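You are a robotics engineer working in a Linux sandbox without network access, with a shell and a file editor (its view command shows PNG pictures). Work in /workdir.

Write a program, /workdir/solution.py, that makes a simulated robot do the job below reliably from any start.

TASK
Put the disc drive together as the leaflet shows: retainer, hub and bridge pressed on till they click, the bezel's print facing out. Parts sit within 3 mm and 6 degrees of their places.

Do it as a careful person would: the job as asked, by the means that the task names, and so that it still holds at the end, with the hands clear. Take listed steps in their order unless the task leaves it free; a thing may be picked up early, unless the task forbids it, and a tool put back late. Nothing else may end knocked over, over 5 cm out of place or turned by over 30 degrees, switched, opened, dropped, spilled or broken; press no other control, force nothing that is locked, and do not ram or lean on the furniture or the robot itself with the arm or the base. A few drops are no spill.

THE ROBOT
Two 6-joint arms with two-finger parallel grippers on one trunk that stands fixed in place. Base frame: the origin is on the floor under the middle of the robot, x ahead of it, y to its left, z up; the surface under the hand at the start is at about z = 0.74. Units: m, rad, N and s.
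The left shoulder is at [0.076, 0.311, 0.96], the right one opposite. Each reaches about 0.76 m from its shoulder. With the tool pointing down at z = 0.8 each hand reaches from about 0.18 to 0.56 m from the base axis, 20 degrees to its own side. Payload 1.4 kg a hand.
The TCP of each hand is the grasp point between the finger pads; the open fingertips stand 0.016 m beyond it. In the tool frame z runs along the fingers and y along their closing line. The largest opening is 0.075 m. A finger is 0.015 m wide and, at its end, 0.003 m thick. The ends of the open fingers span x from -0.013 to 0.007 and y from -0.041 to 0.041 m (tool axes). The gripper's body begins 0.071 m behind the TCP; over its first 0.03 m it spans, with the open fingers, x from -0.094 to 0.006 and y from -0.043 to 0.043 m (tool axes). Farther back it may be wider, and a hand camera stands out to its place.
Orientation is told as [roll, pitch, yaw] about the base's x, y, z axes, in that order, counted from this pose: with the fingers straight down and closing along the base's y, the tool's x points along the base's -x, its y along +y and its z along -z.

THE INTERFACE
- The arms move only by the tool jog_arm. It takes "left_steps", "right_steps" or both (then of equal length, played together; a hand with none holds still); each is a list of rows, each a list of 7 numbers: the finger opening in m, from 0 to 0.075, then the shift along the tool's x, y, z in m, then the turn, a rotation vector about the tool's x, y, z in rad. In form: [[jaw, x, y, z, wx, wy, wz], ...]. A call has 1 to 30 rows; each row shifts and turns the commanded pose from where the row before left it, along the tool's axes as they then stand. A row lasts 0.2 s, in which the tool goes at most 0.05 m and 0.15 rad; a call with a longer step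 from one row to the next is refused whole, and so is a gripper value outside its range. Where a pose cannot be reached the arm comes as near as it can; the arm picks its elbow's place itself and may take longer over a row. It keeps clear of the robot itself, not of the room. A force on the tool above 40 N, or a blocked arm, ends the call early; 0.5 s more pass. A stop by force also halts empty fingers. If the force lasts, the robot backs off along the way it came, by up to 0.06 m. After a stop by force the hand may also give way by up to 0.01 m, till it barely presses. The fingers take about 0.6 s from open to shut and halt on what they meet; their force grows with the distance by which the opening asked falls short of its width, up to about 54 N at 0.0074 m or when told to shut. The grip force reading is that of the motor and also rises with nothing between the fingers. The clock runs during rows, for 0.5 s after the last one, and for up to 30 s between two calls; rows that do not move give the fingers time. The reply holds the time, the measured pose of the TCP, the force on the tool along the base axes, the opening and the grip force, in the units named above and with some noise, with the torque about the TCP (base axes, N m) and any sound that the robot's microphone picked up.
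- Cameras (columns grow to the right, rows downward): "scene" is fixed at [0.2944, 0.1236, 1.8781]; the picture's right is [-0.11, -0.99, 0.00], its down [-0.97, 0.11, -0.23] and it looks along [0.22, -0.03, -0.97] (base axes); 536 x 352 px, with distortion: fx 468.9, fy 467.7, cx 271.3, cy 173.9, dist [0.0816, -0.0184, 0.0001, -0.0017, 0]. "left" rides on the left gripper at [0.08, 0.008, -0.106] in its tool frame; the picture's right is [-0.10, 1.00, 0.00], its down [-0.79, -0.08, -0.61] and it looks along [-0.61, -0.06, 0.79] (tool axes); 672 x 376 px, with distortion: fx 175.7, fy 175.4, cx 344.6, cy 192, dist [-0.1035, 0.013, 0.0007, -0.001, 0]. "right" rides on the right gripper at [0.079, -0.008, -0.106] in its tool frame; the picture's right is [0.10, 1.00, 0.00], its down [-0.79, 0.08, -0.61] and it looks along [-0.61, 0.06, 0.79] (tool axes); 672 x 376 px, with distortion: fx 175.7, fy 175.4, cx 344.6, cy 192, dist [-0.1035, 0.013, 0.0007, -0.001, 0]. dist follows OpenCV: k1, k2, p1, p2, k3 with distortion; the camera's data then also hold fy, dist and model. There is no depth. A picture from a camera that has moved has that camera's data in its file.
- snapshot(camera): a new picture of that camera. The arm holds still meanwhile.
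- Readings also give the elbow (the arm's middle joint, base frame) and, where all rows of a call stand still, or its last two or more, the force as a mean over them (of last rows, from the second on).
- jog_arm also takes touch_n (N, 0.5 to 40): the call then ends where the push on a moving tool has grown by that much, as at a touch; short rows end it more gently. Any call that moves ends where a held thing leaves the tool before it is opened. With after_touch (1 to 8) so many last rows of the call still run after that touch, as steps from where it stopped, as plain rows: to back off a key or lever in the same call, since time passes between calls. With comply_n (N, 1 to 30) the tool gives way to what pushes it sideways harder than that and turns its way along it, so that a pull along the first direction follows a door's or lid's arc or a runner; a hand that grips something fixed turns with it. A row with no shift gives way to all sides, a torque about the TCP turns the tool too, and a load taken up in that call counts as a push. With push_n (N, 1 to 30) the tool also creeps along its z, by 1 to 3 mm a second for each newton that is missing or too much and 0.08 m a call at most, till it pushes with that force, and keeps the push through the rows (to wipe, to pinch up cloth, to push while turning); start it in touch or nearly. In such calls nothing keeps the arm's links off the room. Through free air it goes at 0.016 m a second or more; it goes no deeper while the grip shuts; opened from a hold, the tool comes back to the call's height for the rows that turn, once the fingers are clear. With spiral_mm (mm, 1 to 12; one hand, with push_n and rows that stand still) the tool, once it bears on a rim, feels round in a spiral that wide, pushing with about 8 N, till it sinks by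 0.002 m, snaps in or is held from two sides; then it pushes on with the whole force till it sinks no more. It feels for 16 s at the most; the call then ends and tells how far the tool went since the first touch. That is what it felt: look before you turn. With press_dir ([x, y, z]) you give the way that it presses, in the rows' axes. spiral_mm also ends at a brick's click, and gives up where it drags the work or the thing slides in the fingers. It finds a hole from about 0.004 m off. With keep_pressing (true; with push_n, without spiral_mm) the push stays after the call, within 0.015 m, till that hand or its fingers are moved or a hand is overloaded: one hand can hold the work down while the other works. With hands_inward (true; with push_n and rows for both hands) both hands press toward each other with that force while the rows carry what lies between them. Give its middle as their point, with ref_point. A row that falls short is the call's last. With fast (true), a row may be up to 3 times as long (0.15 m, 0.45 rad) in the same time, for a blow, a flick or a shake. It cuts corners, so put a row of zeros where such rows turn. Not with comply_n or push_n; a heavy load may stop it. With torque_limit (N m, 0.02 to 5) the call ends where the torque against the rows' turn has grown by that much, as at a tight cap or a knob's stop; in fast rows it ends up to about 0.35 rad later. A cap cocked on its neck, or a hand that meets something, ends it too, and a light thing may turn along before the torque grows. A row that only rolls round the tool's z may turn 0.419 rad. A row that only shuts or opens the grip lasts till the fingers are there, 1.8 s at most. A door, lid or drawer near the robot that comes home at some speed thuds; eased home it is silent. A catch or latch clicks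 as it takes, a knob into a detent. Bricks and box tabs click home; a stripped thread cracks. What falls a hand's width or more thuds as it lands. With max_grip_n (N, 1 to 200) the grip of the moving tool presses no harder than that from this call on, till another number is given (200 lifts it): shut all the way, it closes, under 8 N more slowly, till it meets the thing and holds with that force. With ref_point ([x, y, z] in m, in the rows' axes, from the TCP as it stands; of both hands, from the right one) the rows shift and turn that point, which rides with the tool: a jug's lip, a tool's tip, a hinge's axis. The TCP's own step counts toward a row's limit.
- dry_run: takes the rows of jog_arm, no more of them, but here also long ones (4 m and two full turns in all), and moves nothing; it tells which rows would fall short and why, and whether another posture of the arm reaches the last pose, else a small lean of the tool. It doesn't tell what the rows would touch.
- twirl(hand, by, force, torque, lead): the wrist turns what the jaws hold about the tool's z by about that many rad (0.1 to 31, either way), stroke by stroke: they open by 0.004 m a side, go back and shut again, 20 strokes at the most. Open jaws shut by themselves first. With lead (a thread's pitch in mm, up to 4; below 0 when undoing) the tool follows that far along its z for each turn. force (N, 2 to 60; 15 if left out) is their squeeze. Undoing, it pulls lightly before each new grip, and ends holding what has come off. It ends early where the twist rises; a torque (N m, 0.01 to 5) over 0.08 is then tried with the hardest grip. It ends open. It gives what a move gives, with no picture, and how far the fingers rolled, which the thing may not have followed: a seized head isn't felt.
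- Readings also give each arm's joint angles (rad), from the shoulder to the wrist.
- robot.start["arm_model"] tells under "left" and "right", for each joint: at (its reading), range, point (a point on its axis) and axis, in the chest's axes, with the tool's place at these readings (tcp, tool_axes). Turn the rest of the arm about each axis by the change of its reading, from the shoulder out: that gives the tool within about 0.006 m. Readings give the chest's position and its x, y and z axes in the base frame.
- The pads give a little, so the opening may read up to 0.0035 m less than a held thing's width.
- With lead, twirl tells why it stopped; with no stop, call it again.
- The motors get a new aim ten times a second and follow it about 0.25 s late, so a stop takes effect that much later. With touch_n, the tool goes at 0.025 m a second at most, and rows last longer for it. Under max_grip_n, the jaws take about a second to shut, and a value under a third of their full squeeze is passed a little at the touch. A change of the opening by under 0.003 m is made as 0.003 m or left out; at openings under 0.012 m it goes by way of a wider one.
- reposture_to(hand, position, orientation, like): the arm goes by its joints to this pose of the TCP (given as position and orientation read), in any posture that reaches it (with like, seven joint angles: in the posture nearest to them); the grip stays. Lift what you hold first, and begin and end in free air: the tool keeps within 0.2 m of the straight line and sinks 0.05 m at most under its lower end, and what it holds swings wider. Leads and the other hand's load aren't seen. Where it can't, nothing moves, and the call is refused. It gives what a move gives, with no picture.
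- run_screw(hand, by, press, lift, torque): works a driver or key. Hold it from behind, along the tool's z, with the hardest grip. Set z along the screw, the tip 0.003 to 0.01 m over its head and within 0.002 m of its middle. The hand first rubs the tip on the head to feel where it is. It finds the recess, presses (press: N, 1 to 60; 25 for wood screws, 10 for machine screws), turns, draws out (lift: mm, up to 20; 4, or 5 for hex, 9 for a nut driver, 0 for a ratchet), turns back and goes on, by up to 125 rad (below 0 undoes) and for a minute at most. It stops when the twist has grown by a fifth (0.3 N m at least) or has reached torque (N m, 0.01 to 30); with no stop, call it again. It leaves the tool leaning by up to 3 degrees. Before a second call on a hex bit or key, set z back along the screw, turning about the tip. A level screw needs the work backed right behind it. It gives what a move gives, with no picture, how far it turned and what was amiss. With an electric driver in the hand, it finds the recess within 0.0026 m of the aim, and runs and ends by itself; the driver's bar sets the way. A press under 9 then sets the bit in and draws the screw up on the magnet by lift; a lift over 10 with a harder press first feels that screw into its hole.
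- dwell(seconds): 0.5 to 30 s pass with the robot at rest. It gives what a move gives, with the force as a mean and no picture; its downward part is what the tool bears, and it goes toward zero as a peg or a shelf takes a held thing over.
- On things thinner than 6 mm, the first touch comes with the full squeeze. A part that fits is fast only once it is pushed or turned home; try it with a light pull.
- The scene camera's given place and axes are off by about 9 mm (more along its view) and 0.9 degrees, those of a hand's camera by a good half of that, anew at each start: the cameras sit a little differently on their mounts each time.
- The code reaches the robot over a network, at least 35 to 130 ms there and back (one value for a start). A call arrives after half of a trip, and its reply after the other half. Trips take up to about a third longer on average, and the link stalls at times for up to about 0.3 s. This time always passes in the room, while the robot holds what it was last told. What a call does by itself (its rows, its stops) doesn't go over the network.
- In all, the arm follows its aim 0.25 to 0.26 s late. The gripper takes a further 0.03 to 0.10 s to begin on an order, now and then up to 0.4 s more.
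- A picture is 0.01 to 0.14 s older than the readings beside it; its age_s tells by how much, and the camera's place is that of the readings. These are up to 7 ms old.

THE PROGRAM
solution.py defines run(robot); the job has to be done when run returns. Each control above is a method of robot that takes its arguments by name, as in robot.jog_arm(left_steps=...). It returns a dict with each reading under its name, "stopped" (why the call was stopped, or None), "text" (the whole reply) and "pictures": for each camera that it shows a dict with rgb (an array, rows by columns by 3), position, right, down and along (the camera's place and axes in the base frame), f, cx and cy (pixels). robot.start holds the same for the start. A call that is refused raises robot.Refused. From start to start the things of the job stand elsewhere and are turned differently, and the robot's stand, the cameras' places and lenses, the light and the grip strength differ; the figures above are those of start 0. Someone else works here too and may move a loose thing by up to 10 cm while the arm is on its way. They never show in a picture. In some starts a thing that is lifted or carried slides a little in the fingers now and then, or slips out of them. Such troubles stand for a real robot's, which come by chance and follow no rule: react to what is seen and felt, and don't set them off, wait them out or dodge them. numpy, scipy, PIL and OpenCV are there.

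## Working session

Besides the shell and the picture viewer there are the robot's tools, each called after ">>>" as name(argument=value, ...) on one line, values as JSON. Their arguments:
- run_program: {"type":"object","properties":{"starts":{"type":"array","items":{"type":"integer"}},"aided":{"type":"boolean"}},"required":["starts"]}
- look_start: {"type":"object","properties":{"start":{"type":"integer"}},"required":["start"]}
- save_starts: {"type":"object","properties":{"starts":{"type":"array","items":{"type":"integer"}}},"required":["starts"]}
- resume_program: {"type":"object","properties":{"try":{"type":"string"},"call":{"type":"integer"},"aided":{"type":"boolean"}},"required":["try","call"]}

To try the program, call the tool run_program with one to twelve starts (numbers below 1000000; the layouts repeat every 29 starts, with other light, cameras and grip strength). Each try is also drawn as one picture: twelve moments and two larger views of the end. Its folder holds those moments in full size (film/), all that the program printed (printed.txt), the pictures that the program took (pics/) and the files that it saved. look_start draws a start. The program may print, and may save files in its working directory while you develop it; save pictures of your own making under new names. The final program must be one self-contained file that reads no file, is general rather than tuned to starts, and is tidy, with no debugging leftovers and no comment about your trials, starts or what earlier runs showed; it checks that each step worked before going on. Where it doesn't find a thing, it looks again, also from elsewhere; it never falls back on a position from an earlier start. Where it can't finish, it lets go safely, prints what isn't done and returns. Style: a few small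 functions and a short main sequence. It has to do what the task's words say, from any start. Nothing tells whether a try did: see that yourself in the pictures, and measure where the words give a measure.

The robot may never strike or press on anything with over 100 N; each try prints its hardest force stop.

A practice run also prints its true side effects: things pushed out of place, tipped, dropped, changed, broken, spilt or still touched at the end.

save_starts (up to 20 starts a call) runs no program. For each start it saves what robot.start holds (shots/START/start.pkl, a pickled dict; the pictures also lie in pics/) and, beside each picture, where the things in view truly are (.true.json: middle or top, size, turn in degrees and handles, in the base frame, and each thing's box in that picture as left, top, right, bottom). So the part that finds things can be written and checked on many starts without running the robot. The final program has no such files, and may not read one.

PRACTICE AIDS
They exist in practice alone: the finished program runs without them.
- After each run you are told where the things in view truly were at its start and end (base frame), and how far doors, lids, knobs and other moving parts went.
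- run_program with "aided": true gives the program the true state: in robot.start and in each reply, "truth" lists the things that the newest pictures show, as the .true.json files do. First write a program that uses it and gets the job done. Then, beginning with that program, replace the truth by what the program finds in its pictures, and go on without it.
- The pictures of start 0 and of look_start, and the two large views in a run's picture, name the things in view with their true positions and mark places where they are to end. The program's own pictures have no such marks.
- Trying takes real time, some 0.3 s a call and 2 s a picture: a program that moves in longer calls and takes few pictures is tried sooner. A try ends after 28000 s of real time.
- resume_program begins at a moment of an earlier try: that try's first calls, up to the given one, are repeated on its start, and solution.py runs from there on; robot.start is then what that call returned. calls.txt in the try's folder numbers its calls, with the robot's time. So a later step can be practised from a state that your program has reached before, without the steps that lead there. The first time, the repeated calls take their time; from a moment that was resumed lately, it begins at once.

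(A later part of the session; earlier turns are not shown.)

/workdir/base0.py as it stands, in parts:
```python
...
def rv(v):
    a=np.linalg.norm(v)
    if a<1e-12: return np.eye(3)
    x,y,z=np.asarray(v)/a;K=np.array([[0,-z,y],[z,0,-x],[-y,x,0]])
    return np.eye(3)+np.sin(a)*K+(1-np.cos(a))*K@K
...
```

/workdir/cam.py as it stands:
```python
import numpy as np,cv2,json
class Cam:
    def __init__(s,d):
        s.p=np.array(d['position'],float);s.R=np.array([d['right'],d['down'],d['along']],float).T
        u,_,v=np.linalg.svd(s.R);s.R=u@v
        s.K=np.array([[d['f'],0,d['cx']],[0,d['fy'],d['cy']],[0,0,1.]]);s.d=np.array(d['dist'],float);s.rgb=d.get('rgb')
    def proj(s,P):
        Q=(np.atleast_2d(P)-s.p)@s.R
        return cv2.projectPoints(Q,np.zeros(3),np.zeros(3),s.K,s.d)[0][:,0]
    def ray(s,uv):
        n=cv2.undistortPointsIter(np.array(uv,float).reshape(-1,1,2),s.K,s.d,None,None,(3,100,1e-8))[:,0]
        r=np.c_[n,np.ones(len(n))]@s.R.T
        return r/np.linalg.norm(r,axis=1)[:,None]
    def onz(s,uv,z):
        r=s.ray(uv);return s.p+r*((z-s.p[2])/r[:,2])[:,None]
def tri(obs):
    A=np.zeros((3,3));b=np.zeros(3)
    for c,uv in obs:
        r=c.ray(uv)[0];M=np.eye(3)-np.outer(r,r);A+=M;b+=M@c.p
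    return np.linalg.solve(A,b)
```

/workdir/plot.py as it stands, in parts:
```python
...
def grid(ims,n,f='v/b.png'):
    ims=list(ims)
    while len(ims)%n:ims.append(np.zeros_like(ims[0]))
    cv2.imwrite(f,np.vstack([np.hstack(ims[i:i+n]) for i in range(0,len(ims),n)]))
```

View /workdir/v/b.png

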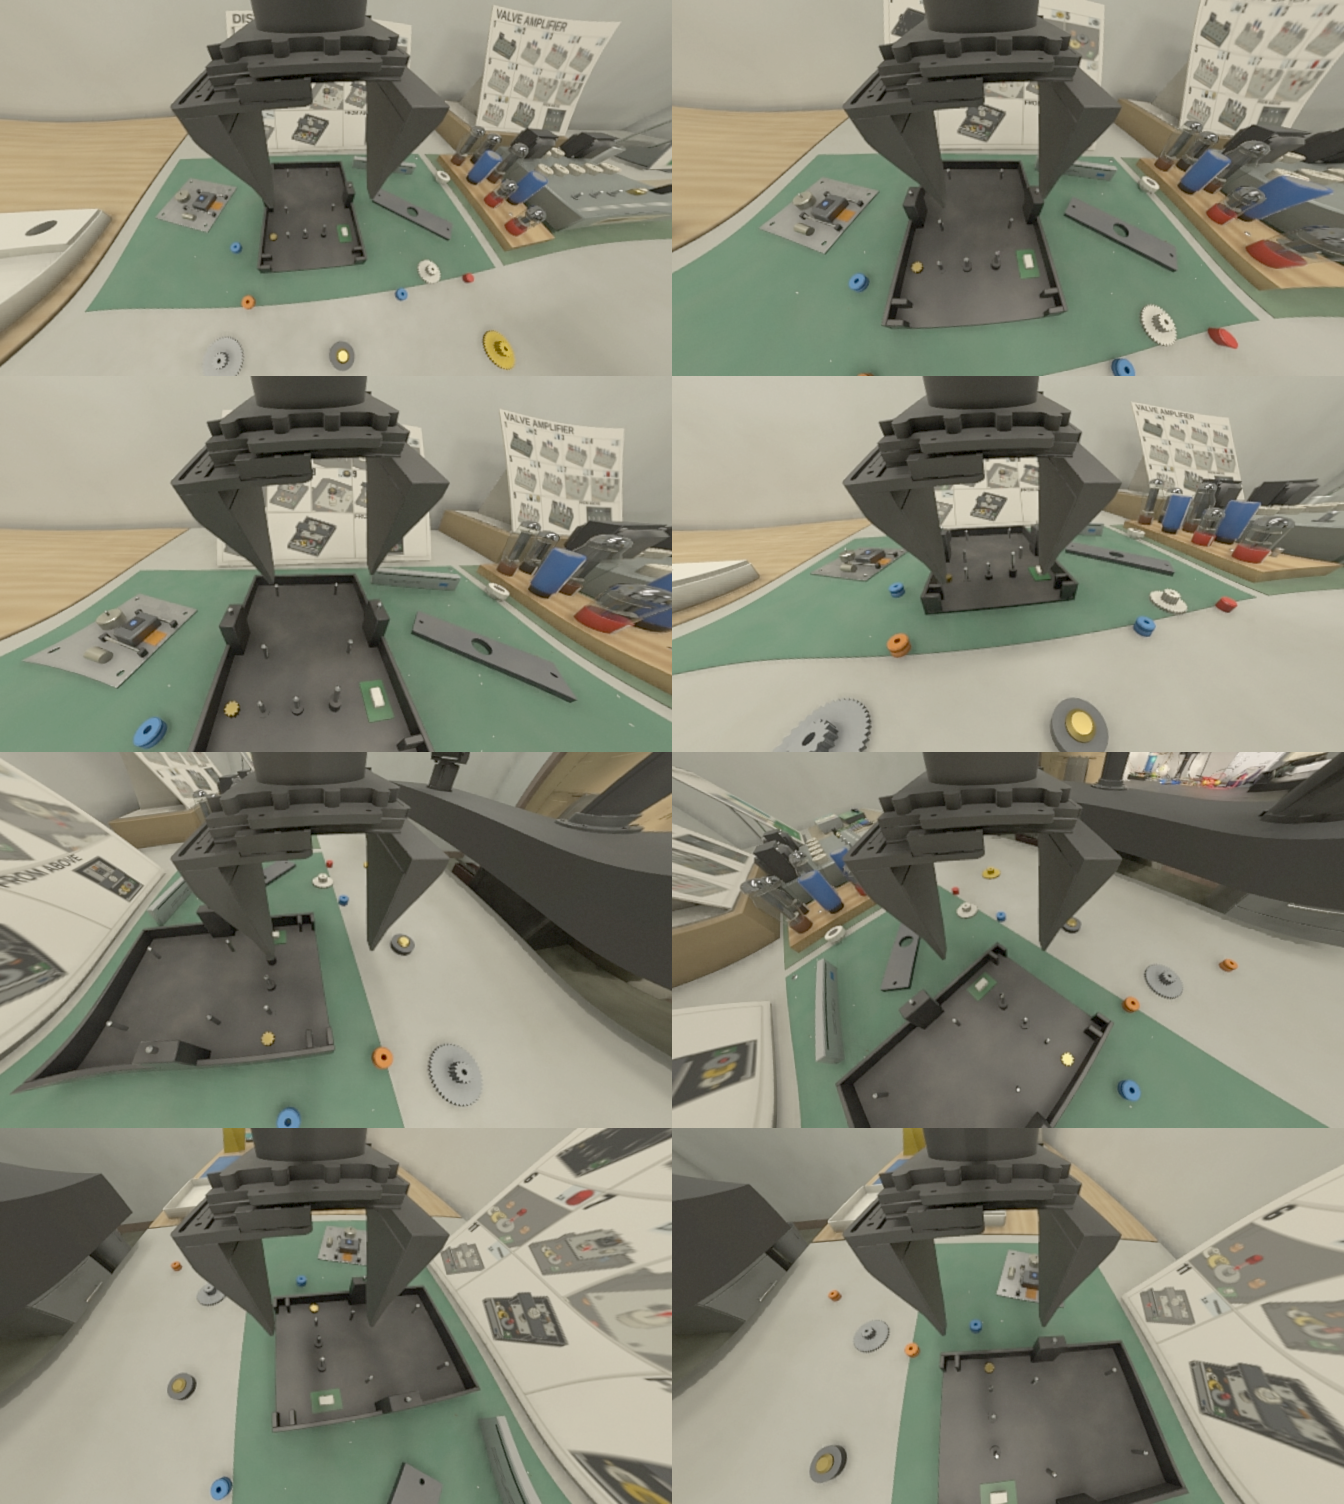

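```bash
cd /workdir; cat >> cam.py <<'E'
def fproj(c,P):
    Q=(P-c.p)@c.R;x=Q[...,0]/Q[...,2];y=Q[...,1]/Q[...,2];r=x*x+y*y;k1,k2,p1,p2,_=c.d
    g=1+k1*r+k2*r*r
    u=(x*g+2*p1*x*y+p2*(r+2*x*x))*c.K[0,0]+c.K[0,2];v=(y*g+p1*(r+2*y*y)+2*p2*x*y)*c.K[1,1]+c.K[1,2]
    u=np.where(Q[...,2]<0.005,-1000,u)
    return np.clip(np.stack([u,v],-1),-1e4,1e4).astype(np.float32)
def lookat(c,P,size,n=260,asp=1):
    "virtual upright pinhole view on P, size m wide"
    z=P-c.p;z/=np.linalg.norm(z);x=np.cross(z,[0,0,1]);x/=np.linalg.norm(x);y=np.cross(z,x)
    a,b=np.meshgrid(np.linspace(-.5,.5,n)*size,np.linspace(-.5,.5,int(n*asp))*size*asp)
    return cv2.remap(np.ascontiguousarray(c.rgb[...,::-1]),fproj(c,P+a[...,None]*x+b[...,None]*y),None,cv2.INTER_CUBIC)
gam=lambda im,g=0.7:(255*(im/255.)**g).astype(np.uint8)
E
python3 -c "
from plot import *;from cam import *;import pickle
ims=[]
D=[]
for r in ['007_start15','007_start19']:
    st,log=pickle.load(open(f'runs/{r}/log.pkl','rb'))
    for l in log:
        c=Cam(l[3]['pictures'][l[1]])
        for t in st['truth']:
            P=np.array(t['centre']);uv=fproj(c,P)
            if 30<uv[0]<640 and 30<uv[1]<200: D.append((t['name'],np.linalg.norm(P-c.p),np.degrees(np.arcsin((c.p-P)[2]/np.linalg.norm(P-c.p))),c,P))
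for n in ['orange damper','blue damper','red gear retainer','white gear','yellow gear','grey gear','black spindle hub','white disc clamp']:
    for lo,hi in [(0,25),(25,50),(50,90)]:
        k=[d for d in D if d[0]==n and lo<d[2]<hi]
        if not k: ims.append(np.zeros_like(ims[0]));continue
        d=min(k,key=lambda d:d[1]);im=gam(lookat(d[3],d[4],0.07));cv2.putText(im,f'{d[1]:.2f} {d[2]:.0f}',(3,15),0,0.5,(0,0,255));ims.append(im)
grid(ims,6)
"
```

```text
(no output)
```

View /workdir/v/b.png

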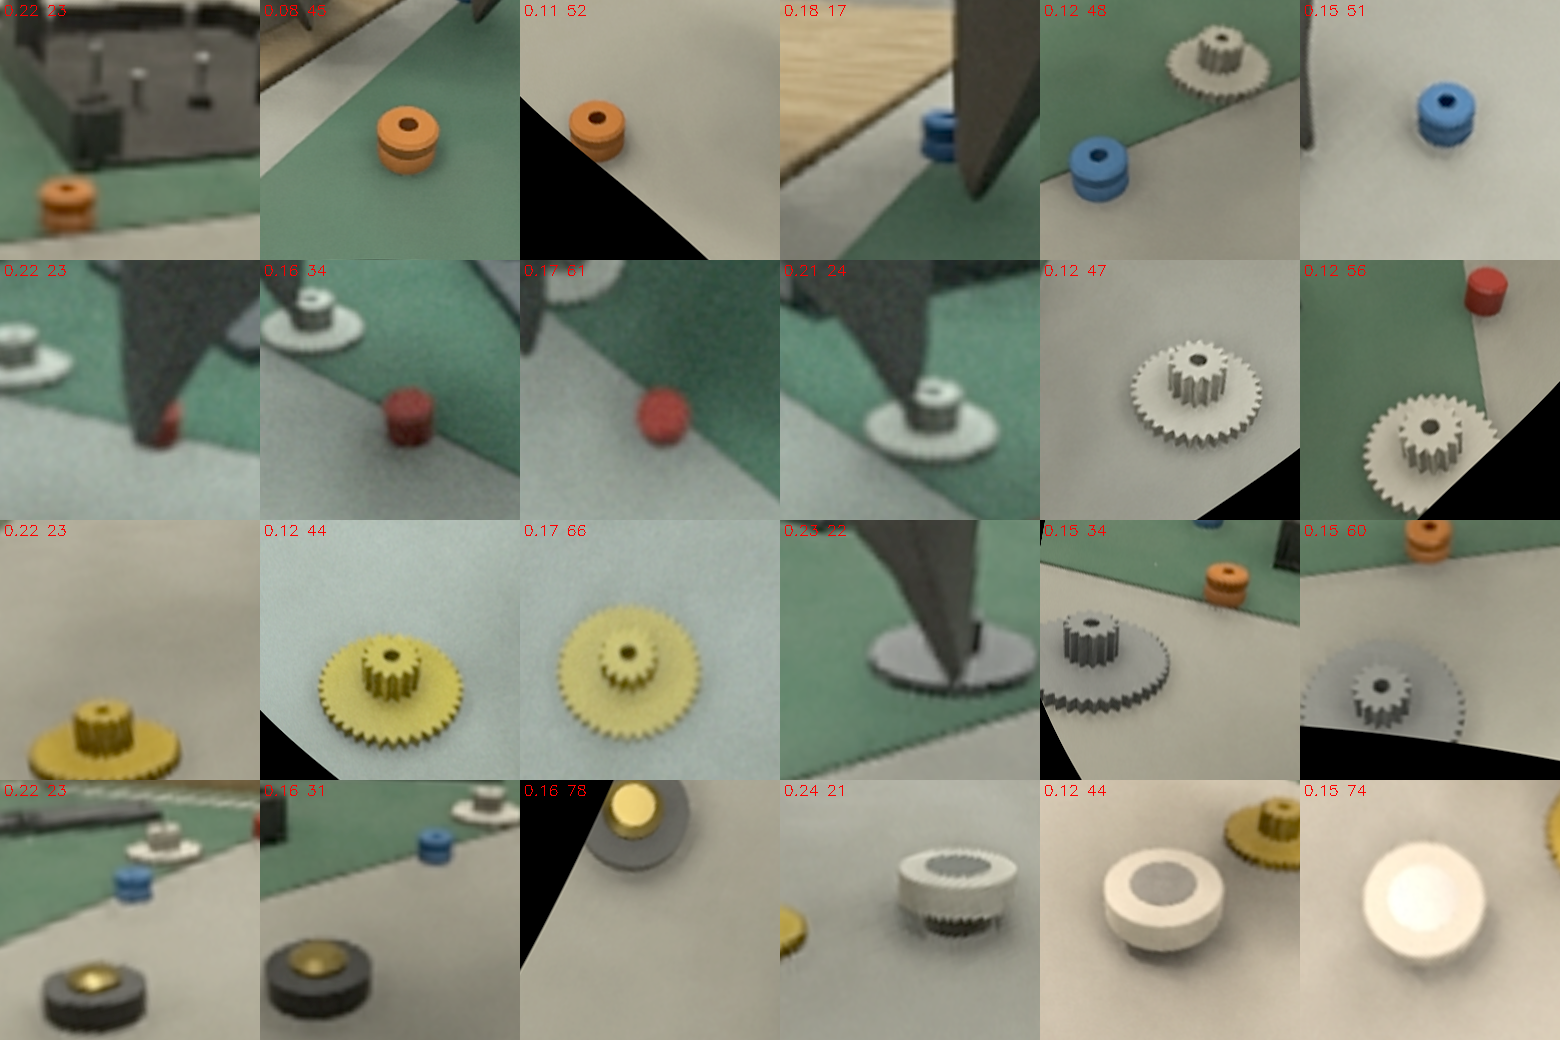

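```bash
cd /workdir; cat > pnp0.py <<'E'
from plot import *;from cam import *;from kin import *;import pickle,copy
from scipy.optimize import least_squares
np.set_printoptions(precision=1,suppress=True,linewidth=150)
st,log=pickle.load(open('runs/007_start15/log.pkl','rb'))
HUE={'orange damper':(8,17),'blue damper':(98,112),'red gear retainer':(-8,5),'yellow gear':(19,30)}
out=[]
for i,l in enumerate(log):
    if l[1]!='left' or l[0]=='jaw':continue
    c=Cam(l[3]['pictures'][l[1]]);h=cv2.cvtColor(c.rgb,cv2.COLOR_RGB2HSV).astype(int);h[...,0][h[...,0]>160]-=180
    P=[];U=[]
    for t in st['truth']:
        if t['name'] not in HUE:continue
        a,b=HUE[t['name']];m=((h[...,0]>=a)&(h[...,0]<=b)&(h[...,1]>130)&(h[...,2]>40)).astype(np.uint8)
        n,_,s,ce=cv2.connectedComponentsWithStats(m);p=np.array(t['centre'])-[0,0,0.003*('gear'==t['name'][-4:])];uv=fproj(c,p)
        k=[j for j in range(1,n) if s[j,4]>12 and np.linalg.norm(ce[j]-uv)<25 and s[j,1]>0]
        if k:P.append(p);U.append(ce[min(k,key=lambda j:np.linalg.norm(ce[j]-uv))])
    if len(P)<4:continue
    def mk(x):
        d=copy.copy(c);d.p=c.p+x[:3];d.R=rv(x[3:])@c.R;return d
    r=least_squares(lambda x:np.r_[(mk(x).proj(np.array(P))-U).ravel()/0.5,x[:3]/0.01,x[3:]/0.06],np.zeros(6),loss='soft_l1')
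    print(i,len(P),r.x[:3]*1e3,np.degrees(r.x[3:]),round(np.abs(r.fun[:-6]).mean()/2,2));out.append((i,mk(r.x)))
pickle.dump(out,open('pnp0.pkl','wb'))
E
python3 pnp0.py
```

```text
12 4 [ 1.  -5.7 -7.6] [-4.1 -2.6  0. ] 0.2
25 4 [-15.3   3.8  -0.8] [-5.4 -4.8 -0.5] 0.19
31 5 [-2.7 -6.1 -6.7] [-3.6 -3.1  0.3] 0.18
32 5 [ -0.7 -16.1  14.8] [-0.5 -1.7 -0.1] 3.65
39 5 [ 65.  -74.6  87.3] [12.9 21.5  3.3] 3.11
40 4 [ -1.1 -26.3  14.1] [ 4.9 -2.4 -0.4] 2.73
```

```bash
cd /workdir; cat >> cam.py <<'E'
def ortho(c,o,yaw,z,hx,hy,s=4,g=0.55,step=10):
    "top view in object axes, s px per mm"
    a,b=np.meshgrid(np.arange(-hx*s,hx*s+1)/s/1e3,-np.arange(-hy*s,hy*s+1)/s/1e3);cs,sn=np.cos(yaw),np.sin(yaw)
    P=np.dstack([o[0]+a*cs-b*sn,o[1]+a*sn+b*cs,a*0+z])
    im=gam(cv2.remap(np.ascontiguousarray(c.rgb[...,::-1]),fproj(c,P),None,cv2.INTER_CUBIC),g)
    for x in range(-hx//step*step,hx+1,step):
        for y in range(-hy//step*step,hy+1,step): cv2.circle(im,(int((x+hx)*s),int((hy-y)*s)),2 if x%50==0 and y%50==0 else 1,(0,0,255),-1)
    return im
E
python3 -c "
from plot import *;from cam import *;import pickle
o=dict(pickle.load(open('pnp0.pkl','rb')))
grid([ortho(o[i],[0.548,0.14],-np.pi/2,0.744,90,125) for i in (12,25)],2)
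"
```

```text
(no output)
```

View /workdir/v/b.png

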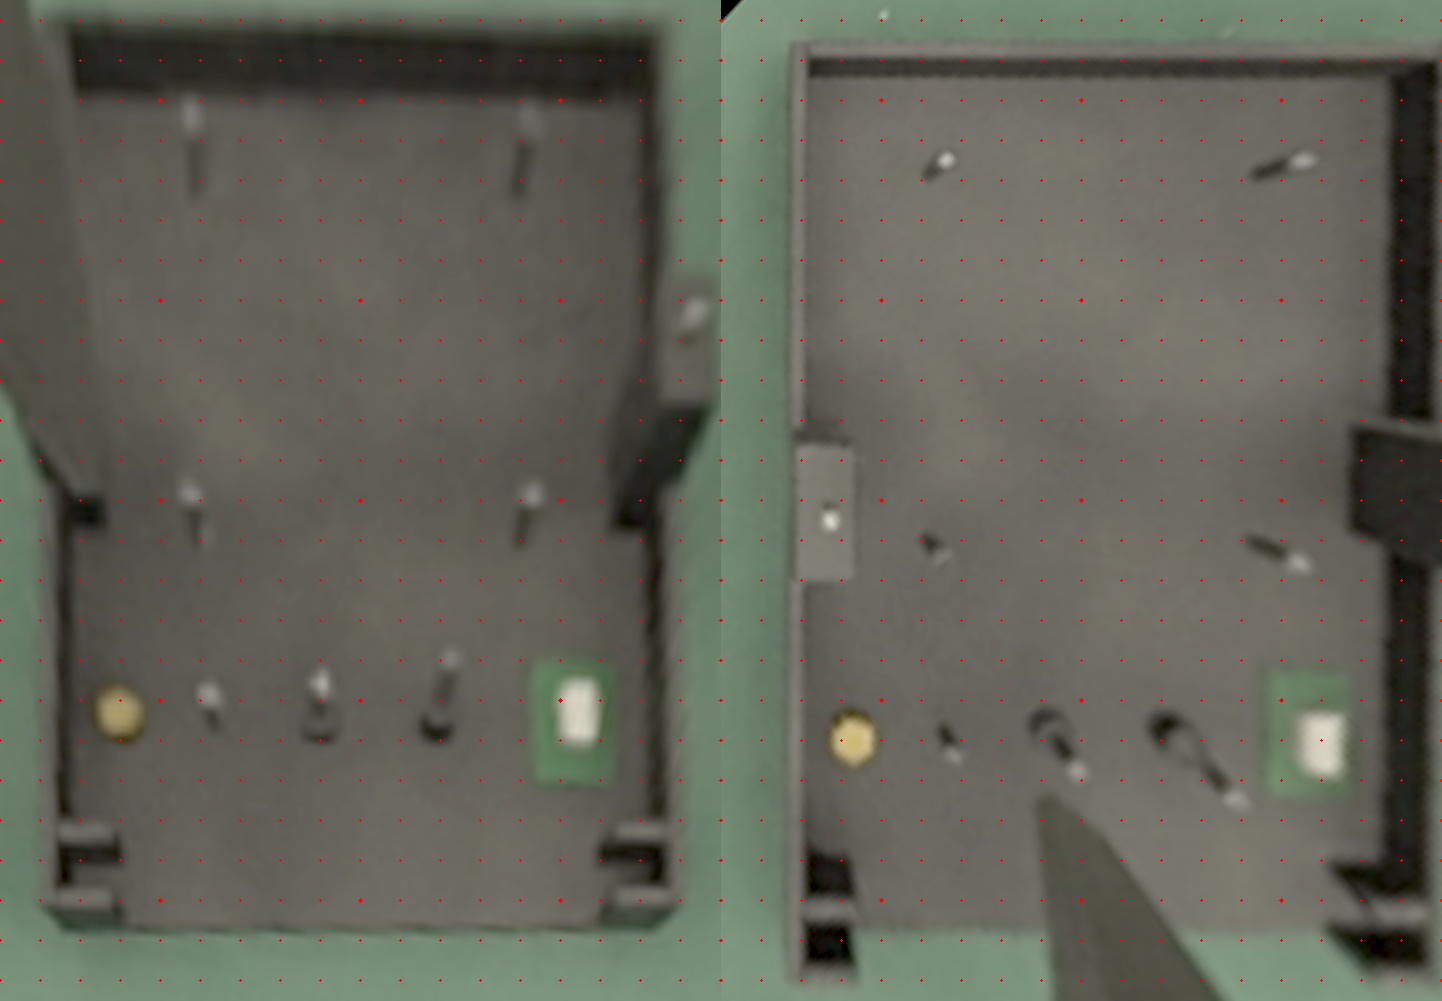

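```bash
cd /workdir; cat > vis.py <<'E'
import numpy as np, cv2
from scipy.spatial import ConvexHull
from scipy.spatial.transform import Rotation
MM=1e-3
def turn(v):
    return cv2.Rodrigues(np.array(v,float))[0]
def pose(p=(0,0,0),R=None):
    T=np.eye(4);T[:3,3]=p
    if R is not None:T[:3,:3]=R
    return T
def inv(T): return pose(-T[:3,:3].T@T[:3,3],T[:3,:3].T)
def apply(T,P): return np.asarray(P,float)@T[:3,:3].T+T[:3,3]
def unit(v): return v/(np.linalg.norm(v,axis=-1,keepdims=True)+1e-12)
def rotvec(R): return Rotation.from_matrix(R[:3,:3]).as_rotvec()
def flat(x,y,z,yaw=0): return pose((x,y,z),turn((0,0,yaw)))
def step(x): return pose(x[:3],turn(x[3:]))
def box(x0,x1,y0,y1,z0,z1,colour):
    return [(x,y,z) for x in (x0,x1) for y in (y0,y1) for z in (z0,z1)],colour
def drum(x,y,z0,z1,r,colour,r1=None):
    a=np.linspace(0,2*np.pi,12 if r<4 else 28,endpoint=False)
    return [(x+k*np.cos(t),y+k*np.sin(t),z) for t in a for z,k in ((z0,r),(z1,r1 or r))],colour
class Shape:
    def __init__(s,*solids,spacing=2.0):
        s.solids=[];edges=[]
        for k,(v,colour) in enumerate(solids):
            v=np.array(v,float)*MM;h=ConvexHull(v);c=v.mean(0)
            s.solids.append((np.unique(h.equations.round(7),axis=0),c,np.linalg.norm(v-c,axis=1).max(),np.array(colour,float)))
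            for f,g in ((f,g) for f,ns in enumerate(h.neighbors) for g in ns if f<g):
                n1,n2=h.equations[[f,g],:3]
                if n1@n2<0.9999:
                    i,j=np.intersect1d(h.simplices[f],h.simplices[g]);a,b=v[i],v[j];L=np.linalg.norm(b-a);n=int(np.ceil(L/MM/spacing))
                    edges+=[np.r_[a+(b-a)*(t+0.5)/n,(b-a)/n,n1,n2,k,i,j,(t+.5)/n] for t in range(n)]
        e=np.array(edges);s.points,s.along,s.n1,s.n2,s.src=e[:,:3],e[:,3:6],e[:,6:9],e[:,9:12],e[:,12:]
    def cast(s,o,rays,depth,colour):
        for planes,c,r,col in s.solids:
            t=rays@(c-o);i=np.flatnonzero(((c-o)@(c-o)-t*t<r*r)&(t-r<depth))
            if not len(i):continue
            d=rays[i]@planes[:,:3].T+1e-12;t=-(planes[:,:3]@o+planes[:,3])/d
            enter=np.where(d<0,t,-1);f=enter.argmax(1);t0=enter.max(1)
            hit=(t0>0)&(t0<np.where(d>0,t,9).min(1))&(t0<depth[i])
            depth[i[hit]]=t0[hit];colour[i[hit]]=col*(0.5+0.5*np.maximum(planes[f[hit],2:3],0))
class View:
    def __init__(s,d):
        u,_,v=np.linalg.svd(np.array([d['right'],d['down'],d['along']],float).T)
        s.told=pose(d['position'],u@v);s.pose=s.told.copy()
        s.f=np.array([d['f'],d['fy']]);s.c=np.array([d['cx'],d['cy']]);s.dist=np.array(d['dist'],float);s.rgb=d['rgb']
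        s.img=np.sqrt(cv2.GaussianBlur(s.rgb.astype(np.float32),(0,0),0.6)/255+0.02)
    def pixels(s,Q):
        z=np.maximum(Q[...,2],1e-3);x,y=Q[...,0]/z,Q[...,1]/z;r=np.minimum(x*x+y*y,20);k1,k2,p1,p2,_=s.dist
        g=1+k1*r+k2*r*r
        return np.stack([x*g+2*p1*x*y+p2*(r+2*x*x),y*g+p1*(r+2*y*y)+2*p2*x*y],-1)*s.f+s.c
    def inside(s,uv,m=2):
        return ((uv>m)&(uv<np.array(s.rgb.shape[1::-1])-1-m)).all(-1)
def cast(scene,rays):
    "scene: (shape, pose in camera)"
    depth=np.full(len(rays),9.);colour=np.full((len(rays),3),np.nan)
    for shape,T in scene:
        shape.cast(inv(T)[:3,3],rays@T[:3,:3],depth,colour)
    return depth,colour
def outline(view,shape,T,others):
    look=shape.points-inv(T)[:3,3];a=(look*shape.n1).sum(1)<0;b=(look*shape.n2).sum(1)<0
    i=np.flatnonzero((a!=b)|(a&((shape.n1*shape.n2).sum(1)<0.75)))
    Q=apply(T,shape.points[i]);ok=view.inside(view.pixels(Q))&(Q[:,2]>0.02);i,Q=i[ok],Q[ok]
    t=shape.along[i]@T[:3,:3].T;uv=view.pixels(Q);d=view.pixels(Q+t/2)-view.pixels(Q-t/2);length=np.linalg.norm(d,axis=1)
    n=unit(d[:,::-1]*[1,-1]);side=unit(np.cross(Q,t))*1e-4
    side=side*(0.7/(((view.pixels(Q+side)-uv)*n).sum(1)+1e-9))[:,None]
    depth,col=cast([(shape,T)]+list(others),unit(np.r_[Q,Q-side,Q+side]));m=len(Q)
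    lo,hi=np.sqrt(col[m:2*m]/255+0.02),np.sqrt(col[2*m:]/255+0.02)
    ok=(depth[:m]>np.linalg.norm(Q,axis=1)-0.3*MM)&~(np.linalg.norm(hi-lo,axis=1)<0.08)&~(np.isnan(lo[:,0])&np.isnan(hi[:,0]))
    return [v[ok] for v in (i,uv,n,np.minimum(length,3),lo,hi)]
def profiles(view,uv,n,lo,hi,reach):
    s=np.arange(-reach-2.5,reach+2.6,0.5);at=(uv[:,None]+s[:,None]*n[:,None]).astype(np.float32)
    t=(n[:,None,::-1]*[0.7,-0.7]).astype(np.float32)
    I=sum(cv2.remap(view.img,at+k*t,None,cv2.INTER_CUBIC,borderMode=cv2.BORDER_REPLICATE) for k in (-1,1))/2
    g=I[:,6:-4]-I[:,4:-6]
    want=np.where(np.isnan(hi[:,None]),I[:,10:],hi[:,None])-np.where(np.isnan(lo[:,None]),I[:,:-10],lo[:,None])
    sure=np.isfinite(hi+lo)[:,:1]|(np.linalg.norm(want,axis=2)>0.35)
    return np.maximum(np.where(sure,(g*unit(want)).sum(2),np.linalg.norm(g,axis=2)),0)
def peaks(g,reach):
    a,b,c=g[:,:-2],g[:,1:-1],g[:,2:]
    top=(b>a)&(b>=c)
    at=np.arange(-reach+0.5,reach-0.4,0.5)+0.25*np.clip((c-a)/np.maximum(2*b-a-c,1e-6),-1,1)
    return at,top*b*b/(b*b+0.05**2)
def jac(view,shape,T,i,uv,n):
    P=shape.points[i];Q=apply(T,P)
    g=np.stack([((view.pixels(Q+1e-5*T[:3,k])-uv)*n).sum(1)*1e5 for k in range(3)],1)
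    return np.c_[g,np.cross(P,g)]
def fit(view,shape,T0,B,others=(),reach=12,rounds=3,debug=None):
    "T0: pose in camera; B: 6 x k spread, in the shape's axes"
    rng=np.random.default_rng(0);k=B.shape[1];x=np.zeros(k)
    for it in range(rounds):
        T=T0@step(B@x)
        i,uv,n,w,lo,hi=outline(view,shape,T,others)
        if len(i)<8:return T0,0,np.eye(k)
        R=reach if it==0 else max(3,reach//3) if it==1 else 3
        g=profiles(view,uv,n,lo,hi,R);Jm=jac(view,shape,T,i,uv,n)@B;at,strength=peaks(g,R);dx=np.zeros(k)
        if R>3:
            sub=rng.permutation(len(i))[:400];Js=Jm[sub]
            C=np.linalg.inv(np.eye(k)+Js.T@Js/len(sub)/(R/2.5)**2)
            for blur in np.geomspace(R/5,0.7,4):
                table=cv2.GaussianBlur(strength[sub],(0,1),2*blur,borderType=cv2.BORDER_CONSTANT)*5*blur
                table=np.minimum(table,1)*w[sub,None]/w[sub].sum();table[:,[0,-1]]=0
                X=dx+rng.standard_normal((1500,k))@np.linalg.cholesky(C).T;X[0]=dx
                col=np.clip((2*(X@Js.T+R)-0.5).astype(int),0,table.shape[1]-1)
                sc=table[np.arange(len(sub)),col].sum(1)-0.003*((x+X)**2).sum(1)
                best=X[np.argsort(-sc)[:30]];dx=best[:3].mean(0) if blur>0.8 else best[0];C=(best-dx).T@(best-dx)/30+0.05*C
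        for sigma in (1.5,1.2,1,0.8,0.6,0.6)[2*(it==rounds-1):]:
            now=Jm@dx;like=strength*np.exp(-0.5*((at-now[:,None])/sigma)**2)
            j=like.argmax(1);r=np.arange(len(j));target=at[r,j];l=like[r,j];W=w*l/(like.sum(1)+0.15)*strength[r,j]
            H=Jm.T@(Jm*W[:,None])+np.eye(k);dx=np.linalg.solve(H,Jm.T@(W*target)-x)
        x=x+dx
    if debug is not None:debug.update(i=i,uv=uv+n*(Jm@dx)[:,None],n=n,obs=uv+n*target[:,None],W=W,l=l,x=x,w=w)
    return T0@step(B@x),(w*l).sum()/w.sum(),H
def adj(T):
    "spread about T's origin and axes -> spread in the outer frame"
    R=T[:3,:3];A=np.zeros((6,6));A[:3,:3]=A[3:,3:]=R;A[:3,3:]=np.cross(T[:3,3],R.T).T
    return A
def overlay(view,dbgs,z=3,crop=None,g=0.6):
    im=cv2.resize((255*(view.rgb[...,::-1]/255.)**g).astype(np.uint8),None,fx=z,fy=z,interpolation=cv2.INTER_CUBIC)
    for d in dbgs:
        for p,l in zip(d['uv'],d.get('l',np.ones(len(d['uv'])))):
            cv2.circle(im,tuple((((p+.5)*z-.5)*16).round().astype(int)),12,(0,255,0) if l>0.3 else (0,0,255),-1,cv2.LINE_AA,4)
    if crop:
        uv=np.vstack([d['uv'] for d in dbgs]);c=(uv.min(0)+uv.max(0))/2*z
        im=cv2.getRectSubPix(im,crop,tuple(float(round(a))+.5 for a in c))
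    return np.ascontiguousarray(im[::-1,::-1])
E
cat > models.py <<'E'
from vis import *
BLACK=(55,52,54);STEEL=(110,110,110);BRASS=(170,140,65);WHITE=(205,205,195);HOLE=(20,20,20);AIR=(np.nan,)*3
FP=dict(hx=75,hy=107,floor=3,wall=21,ix=72,iy=104,tx=63,ty0=-7,ty1=19,tz=46,pinx=68,piny=6,pinz=54,pinr=1.5,sx=60,sy0=-104,sy1=-91.5,sy2=-88.5,sz=21,
  px=40,py0=-10,py1=78,pz=21,pr=1.5,gy=-57,g0=-36,g1=-10,g2=19,gz0=15,gz1=20,gz2=33,b0=4,b1=8,b2=12,br=4,mx=-59,my=-57,mz=8,mr=5.5,
  cx0=43,cx1=63,cy0=-73,cy1=-43,cz=4.5,wx0=49,wx1=57,wy0=-65,wy1=-51,wz=9)
def frame(p):
    g=type('P',(),p)
    s=[box(-g.hx,g.hx,-g.hy,g.hy,0,g.floor,BLACK),box(-g.hx,g.hx,g.iy,g.hy,g.floor,g.wall,BLACK)]
    def post(x,y,z0,z1,r):
        v,c=drum(x,y,z0,z1-r*0.8,r,STEEL);return v+drum(x,y,z1,z1,r*0.4,STEEL)[0][::2],c
    for k in (-1,1):
        s+=[box(k*g.ix,k*g.hx,-g.hy,g.hy,g.floor,g.wall,BLACK),box(k*g.tx,k*g.hx,g.ty0,g.ty1,g.floor,g.tz,BLACK),post(k*g.pinx,g.piny,g.tz,g.pinz,g.pinr),
            box(k*g.sx,k*g.ix,-g.hy,g.sy0,g.floor,g.sz,BLACK),box(k*g.sx,k*g.ix,g.sy1,g.sy2,g.floor,g.sz,BLACK),
            post(k*g.px,g.py0,g.floor,g.pz,g.pr),post(k*g.px,g.py1,g.floor,g.pz,g.pr)]
    for x,b,z in ((g.g0,g.b0,g.gz0),(g.g1,g.b1,g.gz1),(g.g2,g.b2,g.gz2)):
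        s+=[drum(x,g.gy,g.floor,b,g.br,BLACK),post(x,g.gy,b,z,g.pr)]
    s+=[drum(g.mx,g.my,g.floor,g.mz,g.mr,BRASS),box(g.cx0,g.cx1,g.cy0,g.cy1,g.floor,g.cz,(45,85,50)),box(g.wx0,g.wx1,g.wy0,g.wy1,g.cz,g.wz,WHITE)]
    return s
E
cat > t1.py <<'E'
from models import *;from plot import *;import pickle,time
np.set_printoptions(precision=1,suppress=True,linewidth=150)
F=Shape(*frame(FP));print(len(F.points))
st,log=pickle.load(open('runs/007_start15/log.pkl','rb'))
W=flat(0.548,0.14,0.741,-np.pi/2);ims=[]
for i,l in enumerate(log):
    if l[0]!='drive frame':continue
    v=View(l[3]['pictures'][l[1]]);T0=inv(v.pose)@W;d={};t=time.time()
    T,q,H=fit(v,F,T0,adj(inv(T0))@np.diag([.008]*3+[.04]*3),reach=24,rounds=4,debug=d)
    C=W@inv(T);print(i,round(q,2),len(d['i']),(C[:3,3]-v.pose[:3,3])*1e3,np.degrees(rotvec(C@inv(v.pose))),round(time.time()-t,2))
    ims.append(overlay(v,[d],3,(800,640)))
grid([ims[i] for i in (1,4,10,17)],2)
E
python3 t1.py
```

```text
4572
12 0.44 1541 [-3.8 -0.6 -8.1] [-5.  -3.7 -0.5] 0.15
13 0.38 1483 [ -6.2  -1.7 -10.1] [-4.8 -4.1 -0.4] 0.19
14 0.25 1550 [-13.5  -1.7  -2.5] [-5.9 -5.3 -0.7] 0.21
15 0.42 1471 [-12.4   0.9 -11.1] [-3.7 -1.9 -0.9] 0.18
16 0.42 1247 [-4.1 -1.9 -4.9] [-4.4 -4.1 -1.4] 0.17
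17 0.15 712 [-11.7   2.4   4.3] [-4.3 -7.8 -2.8] 0.13
18 0.21 1444 [ 10.1   9.  -15.3] [-2.1  0.9 -1.4] 0.18
19 0.43 1749 [ -7.8  -4.7 -11.5] [-4.4 -5.1 -1.1] 0.2
20 0.42 1533 [-4.9 -4.1 -5.5] [-4.  -6.  -1.3] 0.19
21 0.47 1683 [-18.7   4.2 -14.5] [-5.2 -4.3 -0.3] 0.19
22 0.24 1746 [ 0.8 -4.  -9.1] [ 4.2  1.2 -0.2] 0.2
23 0.46 901 [-14.6  -4.2 -14. ] [-5.5 -2.9 -0.6] 0.15
24 0.34 1168 [-12.3  -1.1  -1.7] [-5.3 -3.  -0.4] 0.14
25 0.44 1719 [-14.9   4.5  -2.4] [-5.1 -4.4 -0.1] 0.15
26 0.38 1580 [-11.3  -1.7 -18.1] [-5.6 -3.4  0.2] 0.2
27 0.42 1596 [-6.3  2.6 -2.3] [-5.  -3.9 -0.4] 0.2
28 0.4 1306 [-5.5  4.9  8.8] [-5.  -3.8 -0.5] 0.14
29 0.25 960 [ 7.7 17.7 -5.5] [-5.1 -0.3  1.8] 0.15
30 0.14 1563 [-20.3   3.2  20.4] [-2.9 -3.8  1.5] 0.2
```

View /workdir/v/b.png

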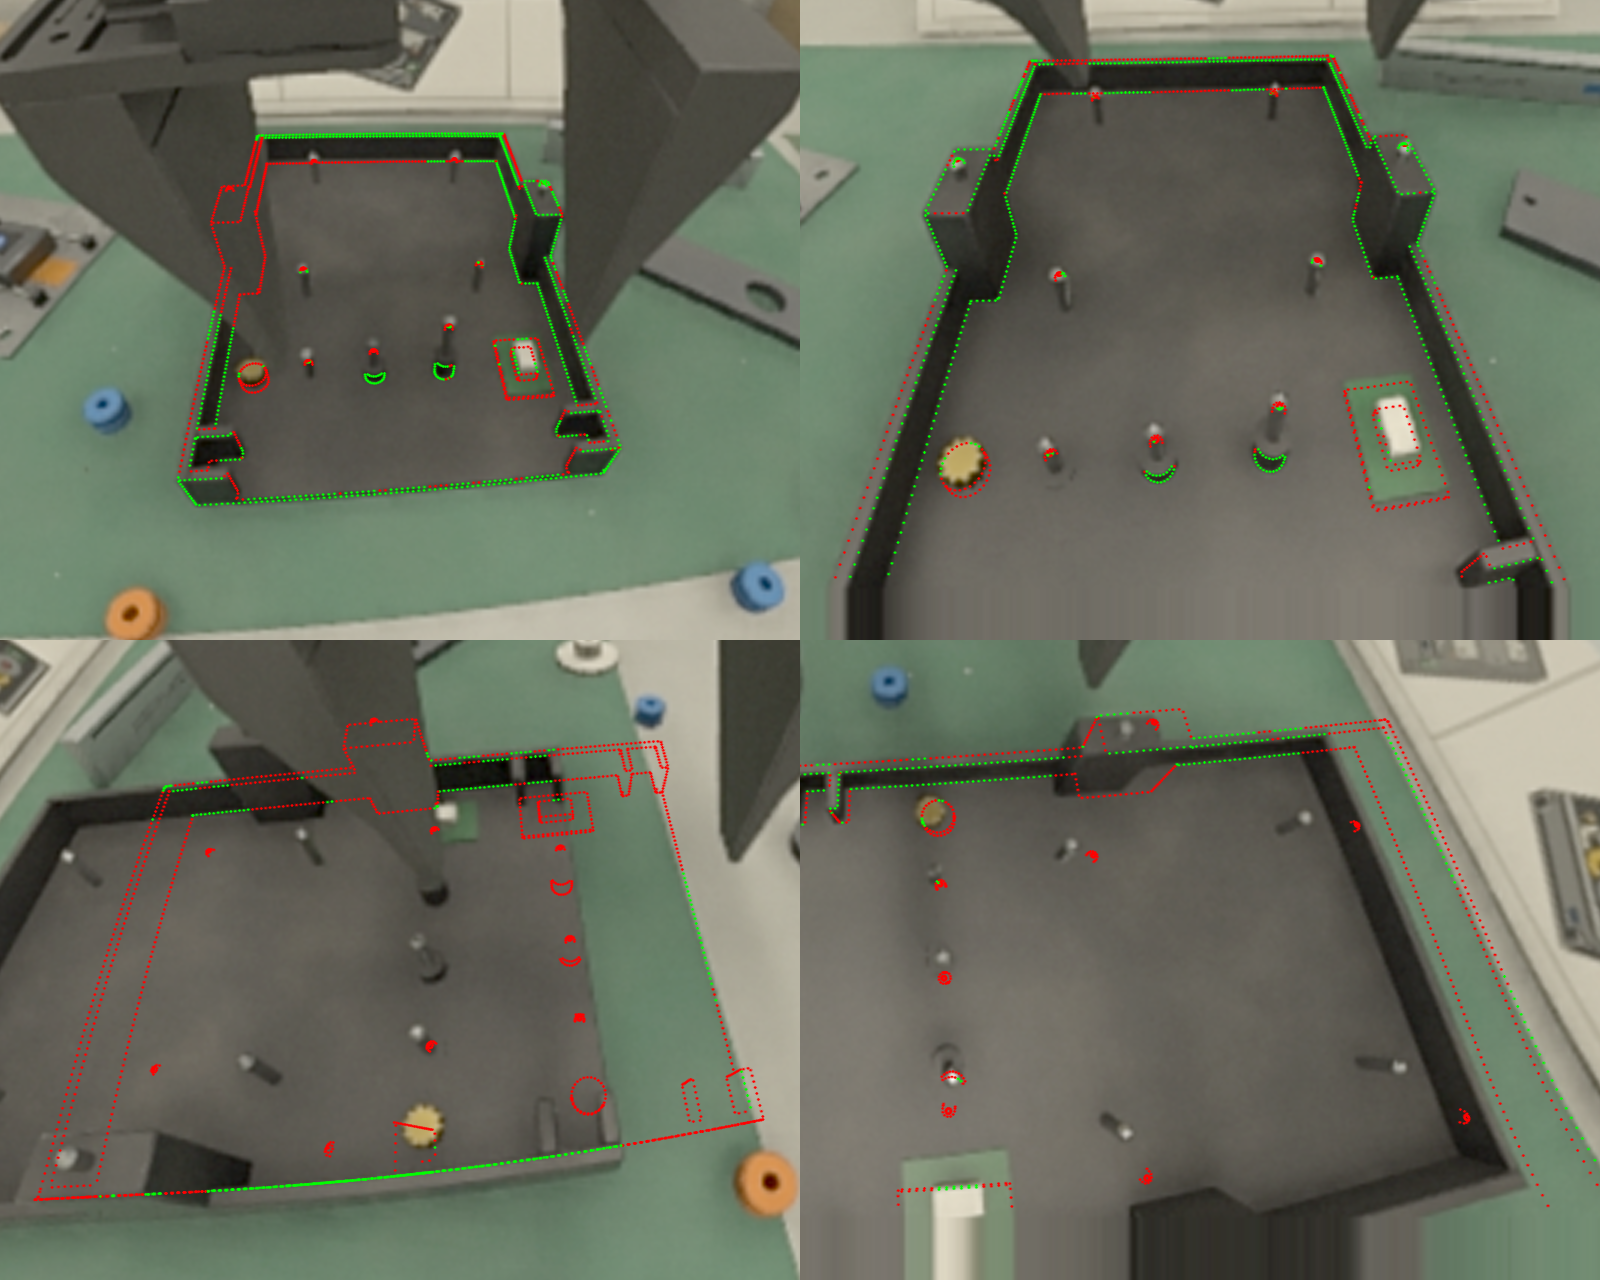

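```bash
cd /workdir; cat > ba.py <<'E'
from models import *
def points(solids,src):
    V=[np.array(v,float)*MM for v,c in solids];off=np.cumsum([0]+[len(v) for v in V]);V=np.vstack(V)
    k=src[:,0].astype(int);a=V[off[k]+src[:,1].astype(int)];b=V[off[k]+src[:,2].astype(int)]
    return a+(b-a)*src[:,3:]
def adjust(make,P,obs,fixed=(),iters=6,sig=3.0,reach=3,verbose=True):
    "obs: dicts view,T,B(fn of T),others; Schur-eliminated poses"
    P=dict(P);names=[n for n in P if n not in fixed]
    for it in range(iters):
        S=Shape(*make(P));base=points(make(P),S.src)
        D=np.stack([(points(make({**P,n:P[n]+0.01}),S.src)-base)*100 for n in names],2)
        A=np.eye(len(names))/sig**2;b=np.zeros(len(names));qs=[]
        for o in obs:
            d={};B=o['B'](o['T']);o['Tf'],q,H=fit(o['view'],S,o['T'],B,o.get('others',()),reach=reach,rounds=1 if reach==3 else 2,debug=d);o['d']=d;o['q']=q;qs.append(q)
            if not d:continue
            if not o.get('anchor'):o['T']=o['Tf']
            uv=o['view'].pixels(apply(o['Tf'],S.points[d['i']]))
            J6=jac(o['view'],S,o['Tf'],d['i'],uv,d['n']);Jp=np.einsum('ij,ijk->ik',J6[:,:3],D[d['i']]);Jx=J6@B;W=d['W'][:,None]
            r=((d['obs']-uv)*d['n']).sum(1);X=Jp.T@(W*Jx)
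            A+=Jp.T@(W*Jp)-X@np.linalg.solve(H,X.T);b+=Jp.T@(W[:,0]*r)
        dx=np.linalg.solve(A,b)
        for n,v in zip(names,dx):P[n]+=float(v)
        if verbose:print(it,np.mean(qs).round(3),np.abs(dx).max().round(2))
    sd=np.sqrt(np.diag(np.linalg.inv(A)))
    print(' '.join(f'{n}={P[n]:.2f}'+('?' if s>0.3 else '') for n,s in zip(names,sd)))
    return P
E
cat > t1.py <<'E'
from ba import *;from plot import *;import pickle,time
np.set_printoptions(precision=1,suppress=True,linewidth=150)
FP.update(mx=-60,mz=9,wz=11,cy0=-72,cy1=-42,pz=22,gz0=17,gz1=23,gz2=35)
F=Shape(*frame(FP));obs=[]
for run in ['007_start15','007_start19']:
    st,log=pickle.load(open(f'runs/{run}/log.pkl','rb'));t=st['truth'][0]
    W=flat(*t['centre'][:2],0.741,np.radians(t['yaw']));corr=np.zeros(6)
    for ps in range(2):
        res=[]
        for i,l in enumerate(log):
            if l[0]!='drive frame':continue
            v=View(l[3]['pictures'][l[1]]);C0=pose(v.pose[:3,3]+corr[:3],turn(corr[3:])@v.pose[:3,:3]);T0=inv(C0)@W
            T,q,H=fit(v,F,T0,adj(inv(T0))@np.diag([.006]*3+[[.04,.02][ps]]*3),reach=[24,14][ps],rounds=4)
            C=W@inv(T);res.append(np.r_[C[:3,3]-v.pose[:3,3],rotvec(C@inv(v.pose)),q])
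            if ps and q>0.36:obs.append(dict(view=v,T=T,B=lambda T:adj(inv(T))@np.diag([.006]*3+[.02]*3),run=run,i=i,W=W,last=l[2],cmd=l[4]))
        res=np.array(res);corr=np.median(res[res[:,6]>0.38,:6],0);print(corr*1e3,(res[:,6]*100).astype(int))
P=adjust(frame,FP,obs,fixed=['hy','pz','pr','px','py0','py1','gz0','gz1','gz2','pinz','pinr'],iters=8)
pickle.dump(([{k:v for k,v in o.items() if k!='B'} for o in obs],P),open('fobs.pkl','wb'))
grid([overlay(obs[i]['view'],[obs[i]['d']],3,(800,640)) for i in (4,6,10,17)],2)
E
python3 t1.py
```

```text
[ -7.   -1.2  -9.1 -86.5 -69.7  -9. ] [44 39 19 43 44 14 20 43 42 47 13 46 34 44 38 42 41 25 13]
[ -7.7  -1.4  -8.5 -86.9 -68.5  -9. ] [44 39 25 43 44 10 15 43 42 47  6 46 50 44 39 42 41 12 16]
[  1.7   1.3  -4.    3.8 -13.   32.6] [47 40 45 43 53 44 45 53 47 50]
[  1.7   1.3  -4.    3.8 -13.1  32.7] [47 40 45 43 53 44 45 53 48 50]
0 0.454 1.39
1 0.523 0.51
2 0.531 0.75
3 0.531 1.3
4 0.528 0.28
5 0.528 0.36
6 0.527 0.35
7 0.527 0.3
hx=74.66 floor=3.80 wall=20.00 ix=71.30 iy=103.76 tx=62.45 ty0=-7.71 ty1=19.41 tz=45.43 pinx=68.09 piny=5.93 sx=58.47 sy0=-102.66 sy1=-91.52 sy2=-87.30 sz=20.72 gy=-56.14 g0=-35.96 g1=-9.88 g2=19.12 b0=6.23? b1=9.04 b2=13.56 br=4.87 mx=-58.64 my=-56.17 mz=10.09 mr=4.69 cx0=42.30 cx1=61.96 cy0=-71.87 cy1=-41.75 cz=7.08 wx0=49.47 wx1=57.31 wy0=-62.91 wy1=-49.17 wz=9.71
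```

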